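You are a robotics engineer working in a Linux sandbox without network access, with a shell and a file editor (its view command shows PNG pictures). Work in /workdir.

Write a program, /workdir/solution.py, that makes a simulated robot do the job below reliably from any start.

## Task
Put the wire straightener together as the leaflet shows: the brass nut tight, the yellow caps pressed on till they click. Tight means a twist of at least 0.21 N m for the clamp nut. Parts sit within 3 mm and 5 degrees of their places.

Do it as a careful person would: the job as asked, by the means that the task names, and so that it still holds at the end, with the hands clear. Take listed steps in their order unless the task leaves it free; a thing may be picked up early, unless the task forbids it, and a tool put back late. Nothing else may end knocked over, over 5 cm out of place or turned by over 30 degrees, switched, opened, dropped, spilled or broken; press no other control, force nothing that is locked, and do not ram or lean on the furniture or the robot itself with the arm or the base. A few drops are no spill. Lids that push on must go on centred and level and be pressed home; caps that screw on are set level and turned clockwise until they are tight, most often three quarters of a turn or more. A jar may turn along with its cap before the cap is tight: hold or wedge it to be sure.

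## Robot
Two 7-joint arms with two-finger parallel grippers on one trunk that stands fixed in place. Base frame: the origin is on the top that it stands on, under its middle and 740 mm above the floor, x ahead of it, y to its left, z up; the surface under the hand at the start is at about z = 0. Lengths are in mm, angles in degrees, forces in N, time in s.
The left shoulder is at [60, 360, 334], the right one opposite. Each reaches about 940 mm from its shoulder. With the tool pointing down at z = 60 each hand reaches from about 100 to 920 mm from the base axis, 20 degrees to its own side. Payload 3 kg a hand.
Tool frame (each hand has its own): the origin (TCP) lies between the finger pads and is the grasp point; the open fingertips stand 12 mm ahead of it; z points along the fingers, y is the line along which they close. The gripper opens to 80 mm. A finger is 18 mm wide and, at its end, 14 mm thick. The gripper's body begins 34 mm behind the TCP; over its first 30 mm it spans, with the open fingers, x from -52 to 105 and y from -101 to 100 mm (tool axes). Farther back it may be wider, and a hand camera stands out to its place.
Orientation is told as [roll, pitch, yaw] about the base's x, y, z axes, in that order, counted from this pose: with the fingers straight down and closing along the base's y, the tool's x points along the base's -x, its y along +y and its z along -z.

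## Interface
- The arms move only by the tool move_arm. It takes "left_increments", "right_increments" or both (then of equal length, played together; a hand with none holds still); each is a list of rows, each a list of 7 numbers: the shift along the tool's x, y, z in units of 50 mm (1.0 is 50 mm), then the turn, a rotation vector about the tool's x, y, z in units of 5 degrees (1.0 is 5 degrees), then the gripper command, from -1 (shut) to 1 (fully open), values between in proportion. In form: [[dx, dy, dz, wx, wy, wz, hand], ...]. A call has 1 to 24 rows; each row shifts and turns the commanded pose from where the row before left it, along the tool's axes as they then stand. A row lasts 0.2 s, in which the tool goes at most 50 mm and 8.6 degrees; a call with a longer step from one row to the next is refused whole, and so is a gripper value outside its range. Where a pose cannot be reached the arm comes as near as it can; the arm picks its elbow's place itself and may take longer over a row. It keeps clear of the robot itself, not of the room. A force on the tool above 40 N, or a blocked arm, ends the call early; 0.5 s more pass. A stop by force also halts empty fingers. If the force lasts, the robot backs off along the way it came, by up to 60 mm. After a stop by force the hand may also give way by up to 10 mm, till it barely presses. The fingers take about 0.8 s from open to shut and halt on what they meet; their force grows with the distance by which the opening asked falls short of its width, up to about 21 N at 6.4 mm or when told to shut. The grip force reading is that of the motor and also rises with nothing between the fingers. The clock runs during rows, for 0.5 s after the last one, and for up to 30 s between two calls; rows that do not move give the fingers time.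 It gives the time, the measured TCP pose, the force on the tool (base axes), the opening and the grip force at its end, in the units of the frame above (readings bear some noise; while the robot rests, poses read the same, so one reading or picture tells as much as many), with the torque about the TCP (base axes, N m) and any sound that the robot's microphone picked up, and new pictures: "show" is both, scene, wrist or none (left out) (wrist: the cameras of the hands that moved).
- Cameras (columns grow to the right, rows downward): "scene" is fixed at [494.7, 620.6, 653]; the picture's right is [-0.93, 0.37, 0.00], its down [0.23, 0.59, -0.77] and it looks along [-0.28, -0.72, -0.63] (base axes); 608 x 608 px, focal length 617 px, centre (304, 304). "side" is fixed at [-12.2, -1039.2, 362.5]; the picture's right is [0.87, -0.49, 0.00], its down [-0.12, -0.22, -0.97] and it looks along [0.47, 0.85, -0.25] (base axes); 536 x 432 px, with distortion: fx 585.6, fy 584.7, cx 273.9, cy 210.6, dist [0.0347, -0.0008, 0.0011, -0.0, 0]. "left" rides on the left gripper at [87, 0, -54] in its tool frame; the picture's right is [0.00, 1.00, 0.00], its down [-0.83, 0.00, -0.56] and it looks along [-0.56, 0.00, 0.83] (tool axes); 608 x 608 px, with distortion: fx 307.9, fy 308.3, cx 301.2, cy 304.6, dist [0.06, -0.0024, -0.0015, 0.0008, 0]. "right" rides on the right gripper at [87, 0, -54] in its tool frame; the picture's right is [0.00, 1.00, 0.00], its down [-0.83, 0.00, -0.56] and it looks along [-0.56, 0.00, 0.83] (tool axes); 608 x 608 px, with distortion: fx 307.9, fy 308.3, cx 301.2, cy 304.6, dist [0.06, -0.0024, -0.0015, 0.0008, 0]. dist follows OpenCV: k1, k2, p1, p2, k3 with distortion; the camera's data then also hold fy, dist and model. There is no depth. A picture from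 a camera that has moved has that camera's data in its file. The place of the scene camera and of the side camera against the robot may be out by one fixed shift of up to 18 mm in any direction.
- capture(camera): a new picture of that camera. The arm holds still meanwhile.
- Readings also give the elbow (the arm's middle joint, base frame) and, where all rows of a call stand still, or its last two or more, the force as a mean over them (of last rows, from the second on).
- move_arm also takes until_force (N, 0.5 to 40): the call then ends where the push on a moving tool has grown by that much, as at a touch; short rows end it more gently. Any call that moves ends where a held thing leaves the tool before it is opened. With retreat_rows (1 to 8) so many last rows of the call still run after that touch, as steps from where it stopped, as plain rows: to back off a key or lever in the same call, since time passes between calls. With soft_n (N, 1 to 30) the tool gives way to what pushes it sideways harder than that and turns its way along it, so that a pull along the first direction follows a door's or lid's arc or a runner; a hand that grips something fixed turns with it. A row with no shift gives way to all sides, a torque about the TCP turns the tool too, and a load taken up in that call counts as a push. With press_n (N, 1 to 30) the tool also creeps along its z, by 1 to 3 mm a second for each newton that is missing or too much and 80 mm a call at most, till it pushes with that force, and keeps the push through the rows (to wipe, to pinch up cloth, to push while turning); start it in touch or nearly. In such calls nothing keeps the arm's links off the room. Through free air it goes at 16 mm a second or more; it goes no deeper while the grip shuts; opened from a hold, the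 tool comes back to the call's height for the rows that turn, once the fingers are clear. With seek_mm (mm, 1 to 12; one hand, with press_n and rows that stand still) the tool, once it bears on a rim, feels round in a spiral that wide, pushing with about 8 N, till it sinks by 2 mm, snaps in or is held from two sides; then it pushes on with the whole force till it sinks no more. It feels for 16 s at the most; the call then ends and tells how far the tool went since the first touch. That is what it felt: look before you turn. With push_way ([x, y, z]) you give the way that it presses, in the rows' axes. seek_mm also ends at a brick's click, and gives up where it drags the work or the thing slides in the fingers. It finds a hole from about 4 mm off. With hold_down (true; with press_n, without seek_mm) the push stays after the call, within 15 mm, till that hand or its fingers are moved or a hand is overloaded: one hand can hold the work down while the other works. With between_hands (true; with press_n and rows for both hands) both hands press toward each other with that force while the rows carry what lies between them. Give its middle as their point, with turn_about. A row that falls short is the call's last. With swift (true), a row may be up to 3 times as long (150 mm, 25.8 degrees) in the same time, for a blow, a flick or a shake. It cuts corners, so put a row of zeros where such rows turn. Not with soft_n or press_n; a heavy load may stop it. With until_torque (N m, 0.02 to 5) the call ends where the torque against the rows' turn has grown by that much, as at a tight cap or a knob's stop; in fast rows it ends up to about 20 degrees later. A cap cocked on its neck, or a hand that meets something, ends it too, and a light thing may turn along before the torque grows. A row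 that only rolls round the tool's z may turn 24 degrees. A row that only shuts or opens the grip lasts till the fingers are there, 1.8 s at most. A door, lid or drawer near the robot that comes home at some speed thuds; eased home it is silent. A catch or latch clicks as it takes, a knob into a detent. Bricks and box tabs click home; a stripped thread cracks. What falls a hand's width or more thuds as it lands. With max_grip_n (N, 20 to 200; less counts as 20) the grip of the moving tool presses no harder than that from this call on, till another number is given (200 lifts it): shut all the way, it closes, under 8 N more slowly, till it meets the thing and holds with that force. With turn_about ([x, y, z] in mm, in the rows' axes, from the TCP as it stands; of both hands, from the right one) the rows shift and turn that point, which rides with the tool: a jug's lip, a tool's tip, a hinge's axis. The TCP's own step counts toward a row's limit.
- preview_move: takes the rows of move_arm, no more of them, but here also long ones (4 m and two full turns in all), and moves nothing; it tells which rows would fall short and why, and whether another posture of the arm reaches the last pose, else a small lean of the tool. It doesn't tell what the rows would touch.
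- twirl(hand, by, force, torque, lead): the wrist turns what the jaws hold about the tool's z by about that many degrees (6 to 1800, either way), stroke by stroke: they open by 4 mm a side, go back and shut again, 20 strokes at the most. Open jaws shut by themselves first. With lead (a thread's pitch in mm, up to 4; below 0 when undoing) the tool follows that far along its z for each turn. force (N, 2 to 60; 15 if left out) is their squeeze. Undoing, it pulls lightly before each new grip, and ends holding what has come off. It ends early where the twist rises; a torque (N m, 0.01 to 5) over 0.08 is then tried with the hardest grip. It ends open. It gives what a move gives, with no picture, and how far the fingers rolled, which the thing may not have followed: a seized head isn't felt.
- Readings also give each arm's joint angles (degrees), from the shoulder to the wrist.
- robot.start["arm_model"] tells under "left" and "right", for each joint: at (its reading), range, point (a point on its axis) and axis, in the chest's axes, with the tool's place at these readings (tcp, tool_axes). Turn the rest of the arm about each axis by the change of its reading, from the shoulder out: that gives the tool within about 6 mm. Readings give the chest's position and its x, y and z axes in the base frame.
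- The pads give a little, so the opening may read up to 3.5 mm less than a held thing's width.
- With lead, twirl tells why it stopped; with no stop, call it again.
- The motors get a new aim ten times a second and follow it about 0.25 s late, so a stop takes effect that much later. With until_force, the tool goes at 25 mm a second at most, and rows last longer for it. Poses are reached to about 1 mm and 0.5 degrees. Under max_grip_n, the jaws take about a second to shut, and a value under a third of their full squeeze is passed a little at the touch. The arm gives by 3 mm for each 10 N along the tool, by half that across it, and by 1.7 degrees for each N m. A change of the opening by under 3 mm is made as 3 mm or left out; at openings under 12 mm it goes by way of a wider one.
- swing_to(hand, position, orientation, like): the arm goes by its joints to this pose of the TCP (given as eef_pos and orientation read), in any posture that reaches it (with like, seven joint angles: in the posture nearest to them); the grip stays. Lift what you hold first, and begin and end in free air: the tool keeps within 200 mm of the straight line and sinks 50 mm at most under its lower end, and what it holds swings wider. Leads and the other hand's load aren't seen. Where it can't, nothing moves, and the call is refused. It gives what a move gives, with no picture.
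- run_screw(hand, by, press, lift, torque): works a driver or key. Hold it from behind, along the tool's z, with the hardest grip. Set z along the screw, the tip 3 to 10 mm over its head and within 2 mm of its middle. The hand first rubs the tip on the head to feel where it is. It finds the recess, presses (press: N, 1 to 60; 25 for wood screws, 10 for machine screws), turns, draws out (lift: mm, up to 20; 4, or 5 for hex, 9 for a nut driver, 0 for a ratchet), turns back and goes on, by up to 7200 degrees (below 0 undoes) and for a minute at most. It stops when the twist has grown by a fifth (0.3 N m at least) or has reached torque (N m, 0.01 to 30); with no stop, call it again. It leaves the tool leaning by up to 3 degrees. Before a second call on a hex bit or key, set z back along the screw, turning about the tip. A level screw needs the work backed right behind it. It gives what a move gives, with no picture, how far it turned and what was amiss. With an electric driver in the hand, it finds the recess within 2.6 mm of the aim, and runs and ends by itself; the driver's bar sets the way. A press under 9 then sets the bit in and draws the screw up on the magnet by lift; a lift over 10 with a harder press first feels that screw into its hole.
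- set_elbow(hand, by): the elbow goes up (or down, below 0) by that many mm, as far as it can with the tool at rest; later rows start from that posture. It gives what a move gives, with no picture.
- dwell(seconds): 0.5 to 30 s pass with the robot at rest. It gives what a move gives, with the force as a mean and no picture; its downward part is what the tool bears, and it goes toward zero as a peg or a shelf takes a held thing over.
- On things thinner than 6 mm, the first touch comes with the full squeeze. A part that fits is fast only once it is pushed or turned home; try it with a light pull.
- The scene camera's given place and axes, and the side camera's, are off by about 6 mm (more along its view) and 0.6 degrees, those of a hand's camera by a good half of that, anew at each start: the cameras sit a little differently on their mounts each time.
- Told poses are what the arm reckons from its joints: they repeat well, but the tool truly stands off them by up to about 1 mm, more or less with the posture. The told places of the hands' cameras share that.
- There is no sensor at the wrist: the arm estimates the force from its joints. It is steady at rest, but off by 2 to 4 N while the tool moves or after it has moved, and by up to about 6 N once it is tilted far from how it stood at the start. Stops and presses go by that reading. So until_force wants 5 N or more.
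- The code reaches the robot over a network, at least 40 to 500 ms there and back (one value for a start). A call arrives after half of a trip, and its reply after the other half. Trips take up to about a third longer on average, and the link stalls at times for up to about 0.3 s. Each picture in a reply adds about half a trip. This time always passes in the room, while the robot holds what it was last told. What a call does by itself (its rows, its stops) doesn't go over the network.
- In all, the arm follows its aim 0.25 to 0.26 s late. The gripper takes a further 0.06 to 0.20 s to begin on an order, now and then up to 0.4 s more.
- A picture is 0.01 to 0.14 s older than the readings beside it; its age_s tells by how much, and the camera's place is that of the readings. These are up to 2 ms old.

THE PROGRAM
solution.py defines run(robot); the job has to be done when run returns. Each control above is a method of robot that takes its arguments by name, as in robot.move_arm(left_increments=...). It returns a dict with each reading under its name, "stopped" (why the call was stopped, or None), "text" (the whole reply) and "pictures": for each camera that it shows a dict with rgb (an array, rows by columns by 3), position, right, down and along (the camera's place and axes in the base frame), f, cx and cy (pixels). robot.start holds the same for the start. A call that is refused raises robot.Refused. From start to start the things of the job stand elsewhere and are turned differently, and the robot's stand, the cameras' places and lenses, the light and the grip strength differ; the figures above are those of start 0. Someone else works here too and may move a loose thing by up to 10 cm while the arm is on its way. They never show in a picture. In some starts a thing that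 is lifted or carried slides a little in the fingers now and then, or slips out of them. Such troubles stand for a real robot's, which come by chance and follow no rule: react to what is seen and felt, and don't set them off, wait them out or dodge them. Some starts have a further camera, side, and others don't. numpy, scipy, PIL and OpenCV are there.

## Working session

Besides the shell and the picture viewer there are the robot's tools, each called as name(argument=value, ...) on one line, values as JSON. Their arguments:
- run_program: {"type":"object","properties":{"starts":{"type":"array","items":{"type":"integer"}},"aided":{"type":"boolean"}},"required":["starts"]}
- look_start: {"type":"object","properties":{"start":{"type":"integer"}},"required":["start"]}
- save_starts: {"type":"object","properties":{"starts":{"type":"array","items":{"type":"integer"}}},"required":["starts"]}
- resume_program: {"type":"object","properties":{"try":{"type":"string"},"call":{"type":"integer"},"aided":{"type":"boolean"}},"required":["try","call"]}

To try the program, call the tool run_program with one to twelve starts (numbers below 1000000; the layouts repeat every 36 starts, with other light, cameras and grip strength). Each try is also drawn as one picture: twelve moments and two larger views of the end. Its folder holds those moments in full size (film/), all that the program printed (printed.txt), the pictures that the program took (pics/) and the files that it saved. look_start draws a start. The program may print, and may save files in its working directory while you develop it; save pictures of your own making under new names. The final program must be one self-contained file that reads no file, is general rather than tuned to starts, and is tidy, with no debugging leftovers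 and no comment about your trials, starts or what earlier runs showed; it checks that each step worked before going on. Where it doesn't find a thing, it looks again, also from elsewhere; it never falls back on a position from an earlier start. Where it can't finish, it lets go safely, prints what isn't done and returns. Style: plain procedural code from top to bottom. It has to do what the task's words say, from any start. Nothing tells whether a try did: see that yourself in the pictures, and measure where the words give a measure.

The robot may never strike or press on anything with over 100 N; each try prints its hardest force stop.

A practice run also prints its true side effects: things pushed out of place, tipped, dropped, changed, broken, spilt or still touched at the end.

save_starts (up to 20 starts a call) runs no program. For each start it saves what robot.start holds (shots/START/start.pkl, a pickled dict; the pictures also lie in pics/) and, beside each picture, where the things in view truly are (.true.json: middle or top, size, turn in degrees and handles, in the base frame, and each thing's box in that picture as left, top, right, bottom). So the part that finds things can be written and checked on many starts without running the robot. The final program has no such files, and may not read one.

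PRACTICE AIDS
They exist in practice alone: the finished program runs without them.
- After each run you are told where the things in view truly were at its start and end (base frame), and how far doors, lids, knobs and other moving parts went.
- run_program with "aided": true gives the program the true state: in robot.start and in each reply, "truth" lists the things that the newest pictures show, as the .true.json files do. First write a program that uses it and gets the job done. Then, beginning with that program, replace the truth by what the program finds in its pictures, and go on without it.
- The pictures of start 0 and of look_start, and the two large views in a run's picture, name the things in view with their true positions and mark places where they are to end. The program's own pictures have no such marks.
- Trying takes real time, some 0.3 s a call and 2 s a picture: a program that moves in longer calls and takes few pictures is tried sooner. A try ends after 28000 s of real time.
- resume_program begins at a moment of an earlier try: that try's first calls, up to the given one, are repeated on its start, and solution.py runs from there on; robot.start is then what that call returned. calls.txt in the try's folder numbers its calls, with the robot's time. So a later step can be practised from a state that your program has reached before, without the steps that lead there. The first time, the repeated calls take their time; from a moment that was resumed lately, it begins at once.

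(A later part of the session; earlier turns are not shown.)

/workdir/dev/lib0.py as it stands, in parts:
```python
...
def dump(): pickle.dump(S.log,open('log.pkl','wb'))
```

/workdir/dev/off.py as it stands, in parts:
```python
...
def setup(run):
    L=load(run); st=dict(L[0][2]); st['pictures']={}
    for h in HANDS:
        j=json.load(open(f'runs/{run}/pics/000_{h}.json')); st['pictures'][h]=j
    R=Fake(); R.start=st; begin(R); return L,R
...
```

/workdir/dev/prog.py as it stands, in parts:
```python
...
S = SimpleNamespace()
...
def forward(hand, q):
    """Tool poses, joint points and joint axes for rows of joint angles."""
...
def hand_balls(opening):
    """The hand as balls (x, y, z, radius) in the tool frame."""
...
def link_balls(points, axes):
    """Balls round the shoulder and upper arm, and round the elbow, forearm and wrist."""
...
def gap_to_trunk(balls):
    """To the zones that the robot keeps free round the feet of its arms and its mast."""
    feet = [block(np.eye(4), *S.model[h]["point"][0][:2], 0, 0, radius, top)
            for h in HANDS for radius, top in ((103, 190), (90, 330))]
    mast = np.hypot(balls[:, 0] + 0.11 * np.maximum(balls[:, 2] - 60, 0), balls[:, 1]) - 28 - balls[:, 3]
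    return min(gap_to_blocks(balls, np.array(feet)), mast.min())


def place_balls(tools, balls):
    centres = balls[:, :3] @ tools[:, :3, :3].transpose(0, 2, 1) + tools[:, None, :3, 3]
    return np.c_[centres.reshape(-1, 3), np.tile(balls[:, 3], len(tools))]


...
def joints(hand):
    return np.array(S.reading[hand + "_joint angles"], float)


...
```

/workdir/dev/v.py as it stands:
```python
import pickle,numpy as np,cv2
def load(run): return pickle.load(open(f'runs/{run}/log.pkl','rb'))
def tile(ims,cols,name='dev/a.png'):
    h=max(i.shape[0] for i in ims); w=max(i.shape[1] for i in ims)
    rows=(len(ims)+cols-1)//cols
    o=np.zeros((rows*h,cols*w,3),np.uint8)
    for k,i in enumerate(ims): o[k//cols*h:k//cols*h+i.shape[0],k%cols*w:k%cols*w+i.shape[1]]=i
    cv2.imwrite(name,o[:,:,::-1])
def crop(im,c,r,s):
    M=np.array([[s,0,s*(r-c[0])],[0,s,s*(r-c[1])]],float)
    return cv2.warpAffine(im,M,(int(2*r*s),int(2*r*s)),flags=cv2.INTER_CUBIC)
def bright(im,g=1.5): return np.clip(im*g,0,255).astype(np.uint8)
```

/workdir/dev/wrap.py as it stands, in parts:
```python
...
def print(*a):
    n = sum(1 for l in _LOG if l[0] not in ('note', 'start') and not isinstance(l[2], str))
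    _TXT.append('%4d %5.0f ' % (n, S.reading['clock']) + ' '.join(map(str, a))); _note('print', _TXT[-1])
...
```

run_program(starts=[0,1,2,3,4,5,6,7,8,9,10,11])

```text
start 0: the program ran to its end; ended at 688 s after 362 calls; force stops 2, the hardest at 47 N; side effects: none; picture: runs/024_start0/film.png
truly, at the start (base frame, mm): roller slide middle [430.0, -232.0, 19.0], turned 74.0 degrees; grooved roller middle [537.0, 161.0, 8.0], turned 81.0 degrees; grooved roller middle [331.0, 87.0, 8.0], turned 162.0 degrees; grooved roller middle [193.0, 83.0, 8.0], turned 0.0 degrees; grooved roller middle [422.0, -111.0, 8.0], turned -137.0 degrees; grooved roller middle [100.0, 224.0, 8.0], turned 165.0 degrees; wire guide middle [473.0, 61.0, 17.0], turned 113.0 degrees; wire guide middle [416.0, 129.0, 17.0], turned -56.0 degrees; clamp nut middle [539.0, -542.0, 18.0], turned 120.0 degrees; stud cap middle [255.0, -291.0, 8.0], turned 123.0 degrees; stud cap middle [254.0, -469.0, 8.0], turned -88.0 degrees; stud cap middle [402.0, -352.0, 8.0], turned -22.0 degrees; stud cap middle [335.0, -403.0, 8.0], turned 162.0 degrees; stud cap middle [218.0, -191.0, 8.0], turned 41.0 degrees; leaflet middle [616.0, -140.0, 133.0], turned -91.0 degrees
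truly, at the end (base frame, mm): roller slide middle [344.0, -100.0, 35.0], turned -90.0 degrees; grooved roller middle [291.0, -164.0, 36.0], turned -5.0 degrees; grooved roller middle [291.0, -36.0, 36.0], turned 177.0 degrees; grooved roller middle [327.0, -132.0, 36.0], turned -75.0 degrees; grooved roller middle [291.0, -100.0, 36.0], turned -168.0 degrees; grooved roller middle [328.0, -68.0, 36.0], turned -150.0 degrees; wire guide middle [473.0, 61.0, 17.0], turned 113.0 degrees; wire guide middle [416.0, 129.0, 17.0], turned -56.0 degrees; clamp nut middle [360.0, -100.0, 46.0], turned -160.0 degrees; stud cap middle [291.0, -100.0, 53.0], turned 176.0 degrees; stud cap middle [254.0, -469.0, 8.0], turned -88.0 degrees; stud cap middle [291.0, -164.0, 52.0], turned -24.0 degrees; stud cap middle [335.0, -403.0, 8.0], turned 162.0 degrees; stud cap middle [218.0, -191.0, 8.0], turned 41.0 degrees
 362   688 Not done: the cap could not be fitted; 6 parts are not in place. real 684 s, cpu 45 s

start 1: the program ran to its end; ended at 1000 s after 508 calls; force stops 0; side effects: none; picture: runs/024_start1/film.png
truly, at the start (base frame, mm): roller slide middle [169.0, -156.0, 19.0], turned 131.0 degrees; grooved roller middle [302.0, 392.0, 8.0], turned -3.0 degrees; grooved roller middle [391.0, 434.0, 8.0], turned -64.0 degrees; grooved roller middle [384.0, 242.0, 8.0], turned 54.0 degrees; grooved roller middle [405.0, 39.0, 8.0], turned -94.0 degrees; grooved roller middle [57.0, 134.0, 8.0], turned 111.0 degrees; wire guide middle [229.0, 346.0, 17.0], turned 168.0 degrees; wire guide middle [211.0, 138.0, 17.0], turned 16.0 degrees; clamp nut middle [260.0, -407.0, 18.0], turned 98.0 degrees; stud cap middle [593.0, -196.0, 8.0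], turned 66.0 degrees; stud cap middle [191.0, -21.0, 8.0], turned -164.0 degrees; stud cap middle [446.0, -246.0, 8.0], turned 101.0 degrees; stud cap middle [418.0, -90.0, 8.0], turned 7.0 degrees; stud cap middle [233.0, 60.0, 8.0], turned 158.0 degrees; leaflet middle [573.0, 134.0, 133.0], turned -89.0 degrees
truly, at the end (base frame, mm): roller slide middle [344.0, 50.0, 35.0], turned -90.0 degrees; grooved roller middle [291.0, 50.0, 36.0], turned 57.0 degrees; grooved roller middle [291.0, 114.0, 36.0], turned -169.0 degrees; grooved roller middle [291.0, -14.0, 36.0], turned 53.0 degrees; grooved roller middle [405.0, 39.0, 8.0], turned -94.0 degrees; grooved roller middle [57.0, 134.0, 8.0], turned 111.0 degrees; wire guide middle [229.0, 346.0, 17.0], turned 168.0 degrees; wire guide middle [211.0, 138.0, 17.0], turned 16.0 degrees; clamp nut middle [360.0, 50.0, 46.0], turned 75.0 degrees; stud cap middle [593.0, -196.0, 8.0], turned 66.0 degrees; stud cap middle [191.0, -21.0, 8.0], turned -164.0 degrees; stud cap middle [446.0, -246.0, 8.0], turned 101.0 degrees; stud cap middle [418.0, -90.0, 8.0], turned 7.0 degrees; stud cap middle [233.0, 60.0, 8.0], turned 158.0 degrees
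 507  1000 Not done: the roller could not be fitted; 9 parts are not in place. real 929 s, cpu 129 s

start 2: the program ran to its end; ended at 1083 s after 572 calls; force stops 1, the hardest at 40 N; side effects: none; picture: runs/024_start2/film.png
truly, at the start (base frame, mm): roller slide middle [276.0, -403.0, 19.0], turned -33.0 degrees; grooved roller middle [301.0, 245.0, 8.0], turned -139.0 degrees; grooved roller middle [259.0, 448.0, 8.0], turned 167.0 degrees; grooved roller middle [457.0, 359.0, 8.0], turned -23.0 degrees; grooved roller middle [449.0, 221.0, 8.0], turned -158.0 degrees; grooved roller middle [213.0, 162.0, 8.0], turned -70.0 degrees; wire guide middle [419.0, 494.0, 17.0], turned 115.0 degrees; wire guide middle [265.0, 386.0, 17.0], turned 105.0 degrees; clamp nut middle [243.0, -151.0, 18.0], turned -87.0 degrees; stud cap middle [160.0, -247.0, 8.0], turned 150.0 degrees; stud cap middle [423.0, -97.0, 8.0], turned -64.0 degrees; stud cap middle [434.0, -179.0, 8.0], turned -74.0 degrees; stud cap middle [264.0, -279.0, 8.0], turned -8.0 degrees; stud cap middle [211.0, -25.0, 8.0], turned -141.0 degrees; leaflet middle [643.0, 128.0, 133.0], turned -90.0 degrees
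truly, at the end (base frame, mm): roller slide middle [344.0, 50.0, 35.0], turned -90.0 degrees; grooved roller middle [327.0, 18.0, 36.0], turned 147.0 degrees; grooved roller middle [327.0, 82.0, 36.0], turned 122.0 degrees; grooved roller middle [291.0, 50.0, 36.0], turned -39.0 degrees; grooved roller middle [291.0, -14.0, 36.0], turned 98.0 degrees; grooved roller middle [291.0, 114.0, 36.0], turned 35.0 degrees; wire guide middle [309.0, -68.0, 33.0], turned 91.0 degrees; wire guide middle [251.0, 304.0, 17.0], turned 36.0 degrees; clamp nut middle [360.0, 50.0, 46.0], turned -92.0 degrees; stud cap middle [327.0, 83.0, 52.0], turned 31.0 degrees; stud cap middle [291.0, 50.0, 52.0], turned -78.0 degrees; stud cap middle [291.0, -14.0, 52.0], turned -72.0 degrees; stud cap middle [327.0, 19.0, 52.0], turned -9.0 degrees; stud cap middle [291.0, 114.0, 52.0], turned -140.0 degrees
 558  1083 Not done: the guide could not be fitted; 1 parts are not in place. real 1010 s, cpu 84 s

start 3: the program ran to its end; ended at 926 s after 461 calls; force stops 0; side effects: none; picture: runs/024_start3/film.png
truly, at the start (base frame, mm): roller slide middle [164.0, -87.0, 19.0], turned 171.0 degrees; grooved roller middle [356.0, 41.0, 8.0], turned 49.0 degrees; grooved roller middle [185.0, 243.0, 8.0], turned -100.0 degrees; grooved roller middle [426.0, 281.0, 8.0], turned 121.0 degrees; grooved roller middle [374.0, 395.0, 8.0], turned 86.0 degrees; grooved roller middle [394.0, 152.0, 8.0], turned 41.0 degrees; wire guide middle [238.0, 318.0, 17.0], turned -66.0 degrees; wire guide middle [152.0, 106.0, 17.0], turned -118.0 degrees; clamp nut middle [328.0, -65.0, 18.0], turned -145.0 degrees; stud cap middle [131.0, -235.0, 8.0], turned -101.0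 degrees; stud cap middle [154.0, -4.0, 8.0], turned -168.0 degrees; stud cap middle [394.0, -298.0, 8.0], turned -104.0 degrees; stud cap middle [322.0, -303.0, 8.0], turned 71.0 degrees; stud cap middle [329.0, -236.0, 8.0], turned 118.0 degrees; leaflet middle [579.0, -27.0, 133.0], turned -85.0 degrees; leaflet middle [871.0, 100.0, 133.0], turned 90.0 degrees
truly, at the end (base frame, mm): roller slide middle [294.0, 100.0, 35.0], turned -90.0 degrees; grooved roller middle [241.0, 164.0, 36.0], turned 168.0 degrees; grooved roller middle [277.0, 68.0, 36.0], turned 125.0 degrees; grooved roller middle [241.0, 36.0, 36.0], turned 121.0 degrees; grooved roller middle [276.0, 131.0, 36.0], turned 165.0 degrees; grooved roller middle [241.0, 100.0, 36.0], turned 55.0 degrees; wire guide middle [238.0, 318.0, 17.0], turned -66.0 degrees; wire guide middle [259.0, -18.0, 33.0], turned -90.0 degrees; clamp nut middle [310.0, 100.0, 46.0], turned -167.0 degrees; stud cap middle [277.0, 132.0, 52.0], turned 19.0 degrees; stud cap middle [241.0, 100.0, 52.0], turned -138.0 degrees; stud cap middle [241.0, 36.0, 52.0], turned -104.0 degrees; stud cap middle [277.0, 68.0, 52.0], turned 56.0 degrees; stud cap middle [241.0, 164.0, 52.0], turned 162.0 degrees
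 457   926 Not done: the guide could not be fitted; 2 parts are not in place. real 899 s, cpu 75 s

start 4: the program ran to its end; ended at 1007 s after 564 calls; force stops 0; side effects: none; picture: runs/024_start4/film.png
truly, at the start (base frame, mm): roller slide middle [298.0, -389.0, 19.0], turned -111.0 degrees; grooved roller middle [230.0, 86.0, 8.0], turned -128.0 degrees; grooved roller middle [424.0, 58.0, 8.0], turned -19.0 degrees; grooved roller middle [174.0, 245.0, 8.0], turned 139.0 degrees; grooved roller middle [370.0, 130.0, 8.0], turned 164.0 degrees; grooved roller middle [511.0, 188.0, 8.0], turned -68.0 degrees; wire guide middle [363.0, 40.0, 17.0], turned -130.0 degrees; wire guide middle [272.0, 218.0, 17.0], turned 144.0 degrees; clamp nut middle [482.0, -544.0, 18.0], turned -136.0 degrees; stud cap middle [172.0, -168.0, 8.0], turned -26.0 degrees; stud cap middle [466.0, -412.0, 8.0], turned -26.0 degrees; stud cap middle [171.0, -217.0, 8.0], turned 24.0 degrees; stud cap middle [404.0, -142.0, 8.0], turned 80.0 degrees; stud cap middle [443.0, -92.0, 8.0], turned 151.0 degrees; leaflet middle [612.0, -132.0, 133.0], turned -89.0 degrees
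truly, at the end (base frame, mm): roller slide middle [344.0, -150.0, 35.0], turned -90.0 degrees; grooved roller middle [327.0, -182.0, 36.0], turned -67.0 degrees; grooved roller middle [291.0, -150.0, 36.0], turned -4.0 degrees; grooved roller middle [327.0, -118.0, 36.0], turned 34.0 degrees; grooved roller middle [291.0, -86.0, 36.0], turned 134.0 degrees; grooved roller middle [291.0, -214.0, 36.0], turned -173.0 degrees; wire guide middle [363.0, 40.0, 17.0], turned -130.0 degrees; wire guide middle [272.0, 218.0, 17.0], turned 144.0 degrees; clamp nut middle [360.0, -150.0, 46.0], turned -100.0 degrees; stud cap middle [291.0, -150.0, 52.0], turned 19.0 degrees; stud cap middle [291.0, -86.0, 52.0], turned 33.0 degrees; stud cap middle [95.0, -206.0, 8.0], turned 26.0 degrees; stud cap middle [327.0, -182.0, 52.0], turned 95.0 degrees; stud cap middle [291.0, -214.0, 52.0], turned 92.0 degrees
 547  1007 Not done: the cap could not be fitted; 3 parts are not in place. real 929 s, cpu 101 s

start 5: the program ran to its end; ended at 443 s after 169 calls; force stops 0; side effects: none; picture: runs/024_start5/film.png
truly, at the start (base frame, mm): roller slide middle [593.0, -213.0, 19.0], turned 122.0 degrees; grooved roller middle [117.0, 193.0, 8.0], turned 176.0 degrees; grooved roller middle [360.0, 397.0, 8.0], turned 165.0 degrees; grooved roller middle [342.0, 247.0, 8.0], turned 1.0 degrees; grooved roller middle [419.0, 121.0, 8.0], turned 62.0 degrees; grooved roller middle [416.0, 55.0, 8.0], turned -81.0 degrees; wire guide middle [197.0, 161.0, 17.0], turned 160.0 degrees; wire guide middle [286.0, 327.0, 17.0], turned 106.0 degrees; clamp nut middle [226.0, -58.0, 18.0], turned 149.0 degrees; stud cap middle [105.0, -177.0, 8.0],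 turned 144.0 degrees; stud cap middle [245.0, -308.0, 8.0], turned -148.0 degrees; stud cap middle [389.0, -425.0, 8.0], turned 166.0 degrees; stud cap middle [319.0, -207.0, 8.0], turned -154.0 degrees; stud cap middle [410.0, -33.0, 8.0], turned -27.0 degrees; leaflet middle [606.0, 92.0, 133.0], turned -79.0 degrees
truly, at the end (base frame, mm): roller slide middle [344.0, 50.0, 35.0], turned -90.0 degrees; grooved roller middle [117.0, 193.0, 8.0], turned 176.0 degrees; grooved roller middle [360.0, 397.0, 8.0], turned 165.0 degrees; grooved roller middle [342.0, 247.0, 8.0], turned 1.0 degrees; grooved roller middle [419.0, 121.0, 8.0], turned 62.0 degrees; grooved roller middle [416.0, 55.0, 8.0], turned -81.0 degrees; wire guide middle [197.0, 161.0, 17.0], turned 160.0 degrees; wire guide middle [286.0, 327.0, 17.0], turned 106.0 degrees; clamp nut middle [360.0, 50.0, 46.0], turned 79.0 degrees; stud cap middle [105.0, -177.0, 8.0], turned 144.0 degrees; stud cap middle [245.0, -308.0, 8.0], turned -148.0 degrees; stud cap middle [389.0, -425.0, 8.0], turned 166.0 degrees; stud cap middle [319.0, -207.0, 8.0], turned -154.0 degrees; stud cap middle [410.0, -33.0, 8.0], turned -27.0 degrees
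 169   443 Not done: the nut could not be fitted; 13 parts are not in place. real 398 s, cpu 17 s

start 6: the program ran to its end; ended at 961 s after 423 calls; force stops 0; side effects: none; picture: runs/024_start6/film.png
truly, at the start (base frame, mm): roller slide middle [262.0, -335.0, 19.0], turned 81.0 degrees; grooved roller middle [400.0, 289.0, 8.0], turned 30.0 degrees; grooved roller middle [204.0, 425.0, 8.0], turned 148.0 degrees; grooved roller middle [406.0, 372.0, 8.0], turned -101.0 degrees; grooved roller middle [332.0, 516.0, 8.0], turned -141.0 degrees; grooved roller middle [253.0, 510.0, 8.0], turned -51.0 degrees; wire guide middle [323.0, -66.0, 17.0], turned -98.0 degrees; wire guide middle [400.0, 78.0, 17.0], turned -98.0 degrees; clamp nut middle [333.0, -127.0, 18.0], turned 47.0 degrees; stud cap middle [155.0, 226.0, 8.0], turned -163.0 degrees; stud cap middle [372.0, 21.0, 8.0], turned 6.0 degrees; stud cap middle [391.0, -47.0, 8.0], turned 50.0 degrees; stud cap middle [148.0, 138.0, 8.0], turned -130.0 degrees; stud cap middle [107.0, -5.0, 8.0], turned -129.0 degrees; leaflet middle [563.0, 48.0, 133.0], turned -86.0 degrees; leaflet middle [871.0, 100.0, 133.0], turned 90.0 degrees
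truly, at the end (base frame, mm): roller slide middle [294.0, 100.0, 35.0], turned -90.0 degrees; grooved roller middle [241.0, 36.0, 36.0], turned -15.0 degrees; grooved roller middle [204.0, 425.0, 8.0], turned 148.0 degrees; grooved roller middle [241.0, 100.0, 36.0], turned -146.0 degrees; grooved roller middle [277.0, 68.0, 36.0], turned 129.0 degrees; grooved roller middle [241.0, 164.0, 36.0], turned -157.0 degrees; wire guide middle [323.0, -66.0, 17.0], turned -98.0 degrees; wire guide middle [400.0, 78.0, 17.0], turned -98.0 degrees; clamp nut middle [310.0, 100.0, 46.0], turned 23.0 degrees; stud cap middle [155.0, 226.0, 8.0], turned -163.0 degrees; stud cap middle [372.0, 21.0, 8.0], turned 6.0 degrees; stud cap middle [391.0, -47.0, 8.0], turned 50.0 degrees; stud cap middle [148.0, 138.0, 8.0], turned -130.0 degrees; stud cap middle [107.0, -5.0, 8.0], turned -129.0 degrees
 394   961 Not done: the roller could not be fitted; 8 parts are not in place. real 793 s, cpu 76 s

start 7: the program ran to its end; ended at 748 s after 375 calls; force stops 0; side effects: none; picture: runs/024_start7/film.png
truly, at the start (base frame, mm): roller slide middle [239.0, -259.0, 19.0], turned -64.0 degrees; grooved roller middle [477.0, 212.0, 8.0], turned 100.0 degrees; grooved roller middle [202.0, 303.0, 8.0], turned 45.0 degrees; grooved roller middle [305.0, 414.0, 8.0], turned -157.0 degrees; grooved roller middle [357.0, 270.0, 8.0], turned 31.0 degrees; grooved roller middle [422.0, 396.0, 8.0], turned 94.0 degrees; wire guide middle [275.0, 350.0, 17.0], turned 168.0 degrees; wire guide middle [476.0, 303.0, 17.0], turned 26.0 degrees; clamp nut middle [455.0, -120.0, 18.0], turned -123.0 degrees; stud cap middle [199.0, 0.0, 8.0], turned -34.0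 degrees; stud cap middle [469.0, -250.0, 8.0], turned -122.0 degrees; stud cap middle [396.0, -194.0, 8.0], turned 30.0 degrees; stud cap middle [226.0, 46.0, 8.0], turned -76.0 degrees; stud cap middle [346.0, -302.0, 8.0], turned -74.0 degrees; leaflet middle [624.0, 64.0, 133.0], turned -92.0 degrees
truly, at the end (base frame, mm): roller slide middle [344.0, 50.0, 35.0], turned -90.0 degrees; grooved roller middle [291.0, -14.0, 36.0], turned -5.0 degrees; grooved roller middle [202.0, 303.0, 8.0], turned 45.0 degrees; grooved roller middle [327.0, 18.0, 36.0], turned -172.0 degrees; grooved roller middle [291.0, 50.0, 36.0], turned -14.0 degrees; grooved roller middle [291.0, 114.0, 36.0], turned 34.0 degrees; wire guide middle [275.0, 350.0, 17.0], turned 168.0 degrees; wire guide middle [476.0, 303.0, 17.0], turned 26.0 degrees; clamp nut middle [360.0, 50.0, 46.0], turned -165.0 degrees; stud cap middle [199.0, 0.0, 8.0], turned -34.0 degrees; stud cap middle [469.0, -250.0, 8.0], turned -122.0 degrees; stud cap middle [396.0, -194.0, 8.0], turned 30.0 degrees; stud cap middle [226.0, 46.0, 8.0], turned -76.0 degrees; stud cap middle [346.0, -302.0, 8.0], turned -74.0 degrees
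 351   748 Not done: the roller could not be fitted; 8 parts are not in place. real 673 s, cpu 68 s

start 8: the program ran to its end; ended at 1554 s after 1003 calls; force stops 22, the hardest at 57 N; side effects: none; picture: runs/024_start8/film.png
truly, at the start (base frame, mm): roller slide middle [313.0, -319.0, 19.0], turned -132.0 degrees; grooved roller middle [466.0, -72.0, 8.0], turned 64.0 degrees; grooved roller middle [266.0, 444.0, 8.0], turned 166.0 degrees; grooved roller middle [360.0, 290.0, 8.0], turned 103.0 degrees; grooved roller middle [199.0, -24.0, 8.0], turned 156.0 degrees; grooved roller middle [251.0, 144.0, 8.0], turned 4.0 degrees; wire guide middle [392.0, 171.0, 17.0], turned 54.0 degrees; wire guide middle [254.0, 212.0, 17.0], turned -15.0 degrees; clamp nut middle [435.0, -383.0, 18.0], turned 106.0 degrees; stud cap middle [122.0, -6.0, 8.0], turned -178.0 degrees; stud cap middle [493.0, -480.0, 8.0], turned -170.0 degrees; stud cap middle [337.0, -433.0, 8.0], turned -176.0 degrees; stud cap middle [407.0, -270.0, 8.0], turned 162.0 degrees; stud cap middle [233.0, -114.0, 8.0], turned -51.0 degrees; leaflet middle [644.0, -10.0, 133.0], turned -89.0 degrees
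truly, at the end (base frame, mm): roller slide middle [344.0, -51.0, 35.0], turned -90.0 degrees; grooved roller middle [291.0, -114.0, 36.0], turned -11.0 degrees; grooved roller middle [328.0, -19.0, 36.0], turned 136.0 degrees; grooved roller middle [291.0, 14.0, 36.0], turned 164.0 degrees; grooved roller middle [291.0, -50.0, 36.0], turned -174.0 degrees; grooved roller middle [327.0, -82.0, 36.0], turned -71.0 degrees; wire guide middle [309.0, -168.0, 33.0], turned 90.0 degrees; wire guide middle [201.0, -120.0, 17.0], turned -90.0 degrees; clamp nut middle [360.0, -50.0, 46.0], turned 174.0 degrees; stud cap middle [327.0, -83.0, 52.0], turned -163.0 degrees; stud cap middle [291.0, 14.0, 52.0], turned -93.0 degrees; stud cap middle [327.0, -19.0, 52.0], turned -70.0 degrees; stud cap middle [291.0, -114.0, 52.0], turned 162.0 degrees; stud cap middle [291.0, -50.0, 52.0], turned 69.0 degrees
1003  1554 Not done: the guide could not be fitted; 2 parts are not in place. real 1325 s, cpu 90 s

start 9: the program ran to its end; ended at 798 s after 463 calls; force stops 0; side effects: none; picture: runs/024_start9/film.png
truly, at the start (base frame, mm): roller slide middle [292.0, -359.0, 19.0], turned -109.0 degrees; grooved roller middle [186.0, 62.0, 8.0], turned -82.0 degrees; grooved roller middle [293.0, 220.0, 8.0], turned -156.0 degrees; grooved roller middle [377.0, 373.0, 8.0], turned -174.0 degrees; grooved roller middle [210.0, 368.0, 8.0], turned -167.0 degrees; grooved roller middle [416.0, 53.0, 8.0], turned 84.0 degrees; wire guide middle [478.0, 262.0, 17.0], turned -2.0 degrees; wire guide middle [132.0, 195.0, 17.0], turned -56.0 degrees; clamp nut middle [336.0, -112.0, 18.0], turned 104.0 degrees; stud cap middle [227.0, -127.0,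 8.0], turned 111.0 degrees; stud cap middle [462.0, -391.0, 8.0], turned 54.0 degrees; stud cap middle [482.0, 85.0, 8.0], turned -21.0 degrees; stud cap middle [403.0, -64.0, 8.0], turned 142.0 degrees; stud cap middle [285.0, -178.0, 8.0], turned 149.0 degrees; leaflet middle [622.0, 105.0, 133.0], turned -87.0 degrees
truly, at the end (base frame, mm): roller slide middle [344.0, 50.0, 35.0], turned -90.0 degrees; grooved roller middle [328.0, 18.0, 36.0], turned -126.0 degrees; grooved roller middle [291.0, 50.0, 36.0], turned 130.0 degrees; grooved roller middle [291.0, 114.0, 36.0], turned -128.0 degrees; grooved roller middle [327.0, 82.0, 36.0], turned 163.0 degrees; grooved roller middle [291.0, -14.0, 36.0], turned -21.0 degrees; wire guide middle [309.0, -68.0, 33.0], turned -91.0 degrees; wire guide middle [309.0, 168.0, 33.0], turned -90.0 degrees; clamp nut middle [360.0, 50.0, 46.0], turned 110.0 degrees; stud cap middle [327.0, 82.0, 52.0], turned 156.0 degrees; stud cap middle [291.0, -14.0, 52.0], turned 114.0 degrees; stud cap middle [291.0, 50.0, 52.0], turned 24.0 degrees; stud cap middle [291.0, 114.0, 52.0], turned -157.0 degrees; stud cap middle [327.0, 18.0, 52.0], turned 120.0 degrees
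 461   798 The wire straightener is assembled. real 778 s, cpu 67 s

start 10: the program ran to its end; ended at 891 s after 446 calls; force stops 1, the hardest at 40 N; side effects: none; picture: runs/024_start10/film.png
truly, at the start (base frame, mm): roller slide middle [606.0, -350.0, 19.0], turned 77.0 degrees; grooved roller middle [419.0, 288.0, 8.0], turned -28.0 degrees; grooved roller middle [247.0, 238.0, 8.0], turned 59.0 degrees; grooved roller middle [232.0, 306.0, 8.0], turned -87.0 degrees; grooved roller middle [200.0, -69.0, 8.0], turned -100.0 degrees; grooved roller middle [246.0, 140.0, 8.0], turned -153.0 degrees; wire guide middle [452.0, 19.0, 17.0], turned -166.0 degrees; wire guide middle [334.0, 291.0, 17.0], turned -112.0 degrees; clamp nut middle [360.0, -395.0, 18.0], turned 95.0 degrees; stud cap middle [350.0, -225.0, 8.0], turned 64.0 degrees; stud cap middle [422.0, -147.0, 8.0], turned 102.0 degrees; stud cap middle [585.0, -443.0, 8.0], turned -49.0 degrees; stud cap middle [226.0, -497.0, 8.0], turned 139.0 degrees; stud cap middle [445.0, -249.0, 8.0], turned 91.0 degrees; leaflet middle [614.0, -19.0, 133.0], turned -95.0 degrees
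truly, at the end (base frame, mm): roller slide middle [344.0, -50.0, 35.0], turned -90.0 degrees; grooved roller middle [291.0, -114.0, 36.0], turned -118.0 degrees; grooved roller middle [328.0, -82.0, 36.0], turned -16.0 degrees; grooved roller middle [327.0, -18.0, 36.0], turned 152.0 degrees; grooved roller middle [291.0, -50.0, 36.0], turned -40.0 degrees; grooved roller middle [291.0, 14.0, 36.0], turned -108.0 degrees; wire guide middle [309.0, -168.0, 33.0], turned 90.0 degrees; wire guide middle [309.0, 68.0, 33.0], turned -90.0 degrees; clamp nut middle [360.0, -50.0, 46.0], turned 164.0 degrees; stud cap middle [291.0, -50.0, 52.0], turned 92.0 degrees; stud cap middle [291.0, -114.0, 52.0], turned 73.0 degrees; stud cap middle [327.0, -82.0, 52.0], turned 12.0 degrees; stud cap middle [327.0, -18.0, 52.0], turned -120.0 degrees; stud cap middle [291.0, 14.0, 52.0], turned 61.0 degrees
 446   891 The wire straightener is assembled. real 868 s, cpu 54 s

start 11: the program ran to its end; ended at 1187 s after 570 calls; force stops 0; side effects: none; picture: runs/024_start11/film.png
truly, at the start (base frame, mm): roller slide middle [137.0, -173.0, 19.0], turned 114.0 degrees; grooved roller middle [457.0, 606.0, 8.0], turned -49.0 degrees; grooved roller middle [194.0, 143.0, 8.0], turned 83.0 degrees; grooved roller middle [256.0, 519.0, 8.0], turned -74.0 degrees; grooved roller middle [464.0, 442.0, 8.0], turned -9.0 degrees; grooved roller middle [180.0, 304.0, 8.0], turned 153.0 degrees; wire guide middle [143.0, 227.0, 17.0], turned 41.0 degrees; wire guide middle [347.0, 373.0, 17.0], turned 113.0 degrees; clamp nut middle [434.0, 193.0, 18.0], turned -158.0 degrees; stud cap middle [384.0, -170.0, 8.0], turned 93.0 degrees; stud cap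 middle [435.0, -218.0, 8.0], turned 55.0 degrees; stud cap middle [557.0, -159.0, 8.0], turned -26.0 degrees; stud cap middle [186.0, 86.0, 8.0], turned -14.0 degrees; stud cap middle [398.0, -27.0, 8.0], turned -56.0 degrees; leaflet middle [625.0, 92.0, 133.0], turned -92.0 degrees; leaflet middle [921.0, 150.0, 133.0], turned 90.0 degrees
truly, at the end (base frame, mm): roller slide middle [344.0, 150.0, 35.0], turned -90.0 degrees; grooved roller middle [291.0, 150.0, 36.0], turned 167.0 degrees; grooved roller middle [291.0, 86.0, 36.0], turned 22.0 degrees; grooved roller middle [327.0, 118.0, 36.0], turned -119.0 degrees; grooved roller middle [291.0, 214.0, 36.0], turned -85.0 degrees; grooved roller middle [327.0, 182.0, 36.0], turned -149.0 degrees; wire guide middle [309.0, 268.0, 33.0], turned 90.0 degrees; wire guide middle [309.0, 32.0, 33.0], turned 90.0 degrees; clamp nut middle [360.0, 150.0, 46.0], turned -144.0 degrees; stud cap middle [291.0, 214.0, 52.0], turned -164.0 degrees; stud cap middle [291.0, 86.0, 52.0], turned 99.0 degrees; stud cap middle [327.0, 182.0, 52.0], turned -167.0 degrees; stud cap middle [327.0, 118.0, 52.0], turned -14.0 degrees; stud cap middle [291.0, 150.0, 52.0], turned -86.0 degrees
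 568  1187 The wire straightener is assembled. real 1067 s, cpu 74 s
```

```bash
cd /workdir; for s in 0 5 3; do echo == $s; tail -n 19 runs/024_start$s/dbg.txt | cut -c1-150; done; for s in 1 2 4 6 7; do echo == $s; grep -v "plate\|in hand\|rest\|seen\|grip\|twirl\|mount\|snap\|pressed" runs/024_start$s/dbg.txt | tail -n 16 | cut -c1-150; done
```

```text
== 0
 329   641     seen cap 1.0 [-0.1  0.2  0.3]
 329   641   plan cap left 21 [ 255. -291.] lean 0 w 22.0 None
 333   648     relocate cap 1.0 [-0.1  0.4  0.1 -0. ]
 335   651     relocate cap 1.0 [ 0.   0.1  0.3 -0. ]
 337   655     grip 21.3 21.9
 341   659     in hand 1.0 [ 0.6 -0.3 -0.3 -0.  -0.5  0. ] 21.3
 341   659     plate 0.58 [ 0.1  0.1  0.3 -0.1 -0.4 -0. ]
 343   661     in hand 1.0 [-0.   0.   0.  -0.  -0.2 -0. ] 21.3
 343   661     plate 0.52 [ 0.  -0.1  0.1 -0.1 -0.4 -0. ]
 346   665     rest [ 0.3  0.1 -1.7] [-2.1, 0.9, 7.8]
 347   667     pressed [-1.7  0.3  5.3] [-4.0, 7.6, 29.9]
 351   674       ! stopped in row 7 (left hand): the force on the tool passed its limit at 40 N (the readings are from after the  []
 351   674     topped [-0.3 -0.1 22.2] [-0.7, -1.9, 2.9]
 353   677     pushed [-0.7 -0.1 22.3] [-7.2, 11.3, 35.8]
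 355   680       ! stopped in row 2 (left hand): the force on the tool passed its limit at 47 N (the readings are from after the  []
 355   680     pushed [-0.7 -0.1 22.3] [-4.3, 5.0, 19.8]
 359   683     plate 0.57 [ 0.3 -0.   0.1 -0.1 -0.4 -0. ]
 359   683     seen cap 1.0 [0.  0.2 1.6]
 362   688 Not done: the cap could not be fitted; 6 parts are not in place.
== 5
 142   225     relocate nut 0.89 [ 0.  -0.1  0.2  0. ]
 144   229     grip 31.2 19.9
 149   235     in hand 0.67 [-0.2  0.2 -0.1  0.   1.4  0. ] 31.2
 149   235     plate 0.75 [0.  0.2 0.3 0.  0.1 0. ]
 151   238     in hand 0.64 [-0.1  0.1  0.   0.  -0.1 -0. ] 31.2
 151   238     plate 0.7 [ 0.3 -0.   0.3  0.   0.1  0.2]
 154   243     rest [-0.4 -0.3 -7.5] [-2.9, 0.5, 6.0]
 155   307     twirl 1110.0 7
 156   307     plate 0.54 [-0.1  0.1 -0.1 -0.  -0.1  0. ]
 156   307     seen nut 0.67 [-0.1 -0.2  3.9]
 158   370     twirl 900.0 6
 159   370     plate 0.56 [-0.4  0.1 -0.2 -0.  -0.1  0.1]
 159   370     seen nut 0.55 [-0.1 -0.1  0.7]
 161   432     twirl 457.0 7
 162   432     plate 0.58 [ 0.1  0.3 -0.1  0.1  0.   0.2]
 162   432     seen nut 0.24 [-0.2 -0.5  0.5]
 165   435     plate 0.65 [ 0.3  0.1  0.3  0.  -0.1  0.1]
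 165   435     seen nut 0.45 [-0.2 -0.4  0.3]
 169   443 Not done: the nut could not be fitted; 13 parts are not in place.
== 3
 428   878     rest [ 0.3  0.2 -6.2] [-1.5, -2.0, 8.7]
 429   884       ! stopped in row 8 (right hand): it sank and bears again, or is held from two sides; the commanded pose is now t []
 429   884     seek [ 0.3  1.  -1.2] [0.5, 1.1, 2.5]
 430   886       !  ['heard: snap']
 430   886     pressed [0.2 0.5 0.4] [-4.9, -10.5, 30.7]
 433   890     plate 0.39 [ 0.5 -0.5 -0.1  0.1 -0.1 -0. ]
 433   890     seen cap 1.0 [-0.4 -0.3  0. ]
 433   890   plan guide right 37 [152. 108.] lean 0 w 28.0 None
 437   896     relocate guide 1.0 [-0.2 -1.   0.1  3.4]
 439   900     relocate guide 0.99 [-0.1  0.4  0.   0.4]
 441   904     grip 27.3 42.6
 445   909     in hand 0.91 [ 0.4  0.1 -0.6  0.   0.5  0. ] 27.3
 445   909     plate 0.68 [ 0.2 -0.  -0.3  0.   0.  -0. ]
 447   911     in hand 0.72 [ 0.6 -0.1 -0.3  0.  -0.4  0. ] 27.3
 447   911     plate 0.46 [ 0.4 -0.2 -0.1  0.1  0.1 -0.1]
 450   916     rest [-0.8  0.1  0.3] [0.7, -0.7, 7.5]
 453   919     plate 0.53 [ 0.   0.2 -0.   0.1 -0.  -0. ]
 453   919     seen guide 0.38 [-0.  0.  8.]
 457   926 Not done: the guide could not be fitted; 2 parts are not in place.
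== 1
 459   926     relocate roller 0.55 [-0.6  0.6 -0.1  0. ]
 461   930     relocate roller 0.17 [0.  0.1 0.  0. ]
 468   938     looked round {}
 468   938   plan roller left 64 [405.  39.] lean 0 w 40.0 None
 471   945     relocate roller 0.58 [-0.1  0.1 -0.2  0. ]
 473   948     relocate roller 0.17 [0.1 0.1 0.  0. ]
 480   957     looked round {}
 480   957   plan roller left 125 [405.  39.] lean 0 w 40.0 None
 483   963     relocate roller 0.58 [-0.2 -0.3 -0.1  0. ]
 485   967     relocate roller 0.17 [0.2 0.2 0.  0. ]
 492   975     looked round {}
 492   975   plan roller left 109 [405.  39.] lean 0 w 40.0 None
 495   982     relocate roller 0.6 [ 0.1 -0.  -0.1  0. ]
 497   985     relocate roller 0.18 [0.2 0.  0.  0. ]
 504   993     looked round {}
 507  1000 Not done: the roller could not be fitted; 9 parts are not in place.
== 2
 501   968       ! stopped in row 4 (left hand): the force on the tool changed by as much as was asked; the commanded pose now li []
 503   972       ! stopped in row 8 (left hand): it sank and bears again, or is held from two sides; the commanded pose is now th []
 503   972     seek [ 1.3 -0.1 -0.4] [-0.5, -2.0, 2.1]
 506   975   plan guide left 191 [264. 386.] lean 0 w 16.0 None
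 514   988     relocate guide 1.0 [-0.  -1.2 -0.2  0.9]
 516   991     relocate guide 0.96 [-0.1  0.3 -0.3  0.5]
 533  1018       ! stopped in row 4 (left hand): the force on the tool changed by as much as was asked; the commanded pose now li []
 535  1025       ! stopped in row 8 (left hand): it sank and bears again, or is held from two sides; the commanded pose is now th []
 535  1025     seek [ 0.1  0.1 -3.2] [-0.4, -0.7, 0.0]
 541  1033       ! stopped in row 3 (left hand): the force on the tool changed by as much as was asked; the commanded pose now li []
 543  1042       ! stopped in row 8 (left hand): it sank and bears again, or is held from two sides; the commanded pose is now th []
 543  1042     seek [ -5.2  -0.2 -15.1] [-1.2, -0.4, 1.1]
 549  1050       ! stopped in row 2 (left hand): the force on the tool changed by as much as was asked; the commanded pose now li []
 551  1069     seek [ -1.5  -0.  -15.5] [-0.3, 2.8, 7.7]
 553  1073       ! stopped (left hand): the held thing left the tool; the commanded pose is now the measured one []
 558  1083 Not done: the guide could not be fitted; 1 parts are not in place.
== 4
 511   934    refused swing_to it found no way there; nothing moved
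 512   935       ! stopped in row 2 (right hand): the arm was blocked (arm near the robot's body); the commanded pose is now the  []
 512   935     way barred False [ 127.   -2.  -65.  168. -108.   -6.  -25.]
 517   943    refused swing_to it found no way there; nothing moved
 519   952     way barred False [ 153.    4.  -86.  169. -160.  -12.  -58.]
 519   952   plan cap right 186 [  96. -206.] lean 0 w 22.0 None
 519   952    refused swing_to it found no way there; nothing moved
 520   956     way barred False [ 138.    3.  -70.  168. -162.  -12.  -34.]
 520   956    refused swing_to it found no way there; nothing moved
 521   961     way barred False [ 139.    7.  -76.  166. -159.  -17.  -45.]
 521   961    refused swing_to it found no way there; nothing moved
 522   965     way barred False [ 153.    4.  -86.  169. -160.  -12.  -28.]
 522   965   plan cap right 232 [  96. -206.] lean 0 w 22.0 None
 540   997    refused swing_to it found no way there; nothing moved
 541   998     way barred False [-35.   6. 121. 169. 160. -15.  46.]
 547  1007 Not done: the cap could not be fitted; 3 parts are not in place.
== 6
 361   864   plan roller left 299 [204. 423.] lean 0 w 40.0 [ 340. -140.]
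 367   881    refused swing_to it found no way there; nothing moved
 368   887    refused swing_to it found no way there; nothing moved
 369   892     way barred False [  77.    4. -107.  167.  -74.  -14.  -28.]
 369   892    refused swing_to it found no way there; nothing moved
 370   893     way barred False [  67.   19.  -98.  164. -108.  -27.  -16.]
 373   898    refused swing_to it found no way there; nothing moved
 374   900     way barred False [  80.    5. -113.  169. -160.  -14.  -38.]
 374   900   plan roller left 330 [204. 423.] lean 0 w 40.0 [ 280. -120.]
 375   908    refused swing_to it found no way there; nothing moved
 376   913    refused swing_to it found no way there; nothing moved
 379   927       ! stopped (left hand): the arm was blocked (arm near the robot's body); the commanded pose is now the measured o []
 379   927     way barred False [ 16.   6. -40. 167. -44. -17.  -4.]
 387   945    refused swing_to it found no way there; nothing moved
 388   950     way barred False [-127.    5.  113.  169.  160.  -14.   36.]
 394   961 Not done: the roller could not be fitted; 8 parts are not in place.
== 7
 319   660     way barred False [ 130.    6. -117.  169. -160.  -14.  -38.]
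 319   660   plan roller left 351 [202. 303.] lean 0 w 40.0 [200. -80.]
 319   660    refused swing_to it found no way there; nothing moved
 320   669     way barred False [ 107.    4.  -92.  167. -162.  -14.  -16.]
 328   683    refused swing_to it found no way there; nothing moved
 330   690    refused swing_to it found no way there; nothing moved
 331   693     way barred False [ 129.    6. -117.  169. -160.  -14.  -23.]
 331   693   plan roller left 342 [202. 303.] lean 0 w 40.0 [200. -80.]
 332   699    refused swing_to it found no way there; nothing moved
 333   704    refused swing_to it found no way there; nothing moved
 337   718       ! stopped (left hand): the arm was blocked (arm near the robot's body); the commanded pose is now the measured o []
 337   718     way barred False [ 66.   6. -40. 167. -46. -17.   6.]
 344   737    refused swing_to it found no way there; nothing moved
 345   739       ! stopped in row 7 (left hand): the arm was blocked (arm near the robot's body); the commanded pose is now the m []
 345   739     way barred False [-86.   6. 117. 169. 160. -14.  21.]
 351   748 Not done: the roller could not be fitted; 8 parts are not in place.
```

```bash
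cd /workdir && export OMP_NUM_THREADS=1 && cat > dev/t10.py <<'E'
import sys; sys.path.insert(0,'dev')
from off import *
rows=[]
for run in sorted(r[5:] for r in glob.glob('runs/02[14]_start*')):
    L,R=setup(run)
    for name,kw,r in L[1:]:
        if name=='swing_to':
            h=kw['hand']; q=np.array(kw['like'])
            if np.abs(q-joints(h)).max()<31:
                if isinstance(r,str): rows.append((1,h,q,joints(h),run))
                elif not r['stopped']: rows.append((0,h,np.array(r[h+'_joint angles']),joints(h),run))
        if isinstance(r,dict) and 'left_eef_pos' in r:
            S.reading=r
            if r['stopped'] and 'near the robot' in r['stopped']:
                h='left' if 'left hand' in r['stopped'] else 'right'; rows.append((2,h,joints(h),joints(h),run))
pickle.dump(rows,open('/tmp/rows.pkl','wb'))
def feats(h,q):
    tools,points,axes=forward(h,q); up,lo=(b[0] for b in link_balls(points,axes))
    hb=place_balls(tools,hand_balls(60)); g=lambda a,b:(cdist(a[:,:3],b[:,:3])-a[:,3:]-b[:,3]).min()
    sh=points[0,1]
    return np.r_[g(lo[5:],up),g(hb,up),gap_to_trunk(lo),gap_to_trunk(hb),np.linalg.norm(points[0,4]-sh),np.linalg.norm(points[0,6]-sh)]
for tag in (2,1,0):
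    F=[(feats(h,q),q,q0,h) for t,h,q,q0,run in rows if t==tag and q[3]>150]
    F.sort(key=lambda f:f[0][:2].min()); print(tag,len(F))
    for f,q,q0,h in F[:12] if tag!=1 else F[::2]: print(' ',f.round().astype(int),q.round().astype(int),feats(h,q0)[:2].round() if tag==1 else '')
E
python3 dev/t10.py
```

```text
2 26
  [  7 120  28  65 252 329] [114  -5 -55 167 -82  -3  -9] 
  [  7 109   2 141 218 316] [ 92   1 -49 173 -64 -12 -55] 
  [  7 121  29  65 253 329] [114  -5 -55 167 -82  -3  -9] 
  [  8 110   3 134 218 316] [ 93   0 -48 173 -64 -11 -55] 
  [ 39   9 239  23 257 238] [-52   1  79 166 151 -12   3] 
  [ 10 110   3 136 217 317] [ 93   0 -48 173 -62 -11 -56] 
  [ 66  10  87 115 242 244] [  1   1  82 169 136 -10  33] 
  [ 89  11 308  16 254 215] [-144    6  130  167  160  -18   51] 
  [ 59  12 313 409 270 245] [ 68   1 -90 164 155 -13  -4] 
  [ 36  12 243 289 258 238] [-54   2  79 166 149 -14  33] 
  [ 94  12 197   9 255 218] [-74   5 130 167 157 -18  -6] 
  [ 53  13 316  23 266 245] [-86   3  74 165 157 -11 -12] 
1 62
  [-27  74   8 113 234 296] [113   2 -69 170 -90 -15 -46] [ 10. 110.]
  [ 41 -17 157   3 243 219] [ 153    4  -86  169 -160  -12    2] [70. 44.]
  [ 68 -16 286   0 237 209] [-114    6  122  170  160  -14   -3] [91. 20.]
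  [ 70 -16 311   0 240 211] [  85    6 -118  169 -160  -14  -53] [97. 18.]
  [ 70 -16 230   0 240 212] [ 130    6 -118  169 -160  -14  -52] [85. 20.]
  [ 65 -16 210   0 240 212] [-86   6 118 169 160 -14   7] [99. 31.]
  [ 65 -16 211   0 240 212] [-86   6 117 169 160 -14  21] [11. 18.]
  [ 63 -15 317   3 244 214] [-127    5  113  169  160  -14   36] [13. 20.]
  [-13 106  24 134 244 325] [115 -16 -70 169 -80   5 -49] [  8. 110.]
  [ 73 -13 186   0 239 209] [-64   6 123 169 160 -15   4] [107.  27.]
  [ 73 -12  80   0 241 211] [-35   6 121 169 160 -15  16] [93.  9.]
  [ 73 -12  80   4 241 211] [-35   6 121 169 160 -15  61] [112.  52.]
  [ 72 -11 235   8 253 220] [ 107    4  -92  167 -162  -14  -16] [92. 14.]
  [ 46  -9 319   9 250 218] [-103    4   90  167  158  -16    1] [45. 19.]
  [ -5 106 136  75 263 336] [135 -10 -78 165 -86   2   2] [ 26. 146.]
  [ 45  -4 149   3 248 222] [ 138    3  -70  168 -162  -12  -34] [56. 14.]
  [ 75  -2  86   2 238 203] [-62  10 131 169 156 -19  17] [53. 53.]
  [ 85   2  77  52 243 237] [-44   4 131 169 145  -9  49] [92. 12.]
  [ 34   4 249 101 248 262] [ 152   -6 -112  168 -137   -3  -53] [23. 46.]
  [ 67   6 196 209 241 243] [-49   6 104 169 132 -14  57] [70. 54.]
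  [  7 111  24 124 252 315] [ 94   1 -50 167 -90 -13 -28] [  7. 109.]
  [ 60   9 321  18 268 238] [-107    5   93  164  155  -15  -12] [53. 13.]
  [ 68   9  93 140 244 254] [-16   0  98 168 132  -8  30] [75. 70.]
  [ 90  14 198  29 269 224] [ 126    7 -100  164 -154  -23   -4] [96. 27.]
  [ 64  60 245 234 230 276] [  83    2  -67  171 -103  -12  -35] [ 80. 115.]
  [ 93  61 280 442 268 289] [  67   19  -98  164 -108  -27  -16] [104.  97.]
  [ 82  64 313 408 258 296] [  57    6  -84  166 -103  -18  -15] [84. 25.]
  [101  72 278 395 277 306] [  77   10  -98  163 -105  -23    4] [110.  47.]
  [ 94  80 305 387 269 311] [ 58   7 -81 164 -98 -22  17] [109. 131.]
  [102  86 201 249 277 322] [ 104    7  -79  163 -107   -3  -17] [134. 161.]
  [ 96 134 253 248 264 355] [ -38    4   67  165  -64   18 -203] [107. 140.]
0 757
  [-23  55  20 342 244 287] [-55   4  83 168 103 -14  47] 
  [-12 105  28 184 232 328] [ -18  -14   89  171   56   17 -132] 
  [ -6  49 131 388 253 285] [-78   5  82 167 116  -6  17] 
  [ -3 101  30 390 258 322] [-51   4  66 166  93  -2  24] 
  [ -3 114  35 192 243 336] [ -14  -15   80  169   61   19 -111] 
  [ -1  79 135 491 269 315] [-102    7   88  164   96  -21   47] 
  [ -1 120  11 353 270 347] [ -44  -62   83  164   92   52 -130] 
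  [  1  77 138 455 269 318] [-93   7  99 164  94 -22 -15] 
  [  2  83 136 386 272 315] [-56   3  82 164  99 -19  -8] 
  [  2  78 136 498 272 311] [-105    6   86  164  100  -21   34] 
  [  2 107 137 545 267 353] [ 65   2 -90 164  72 -13 -15] 
  [  3  96 138 362 273 341] [-69   3 100 163  85 -11 -43] 
```

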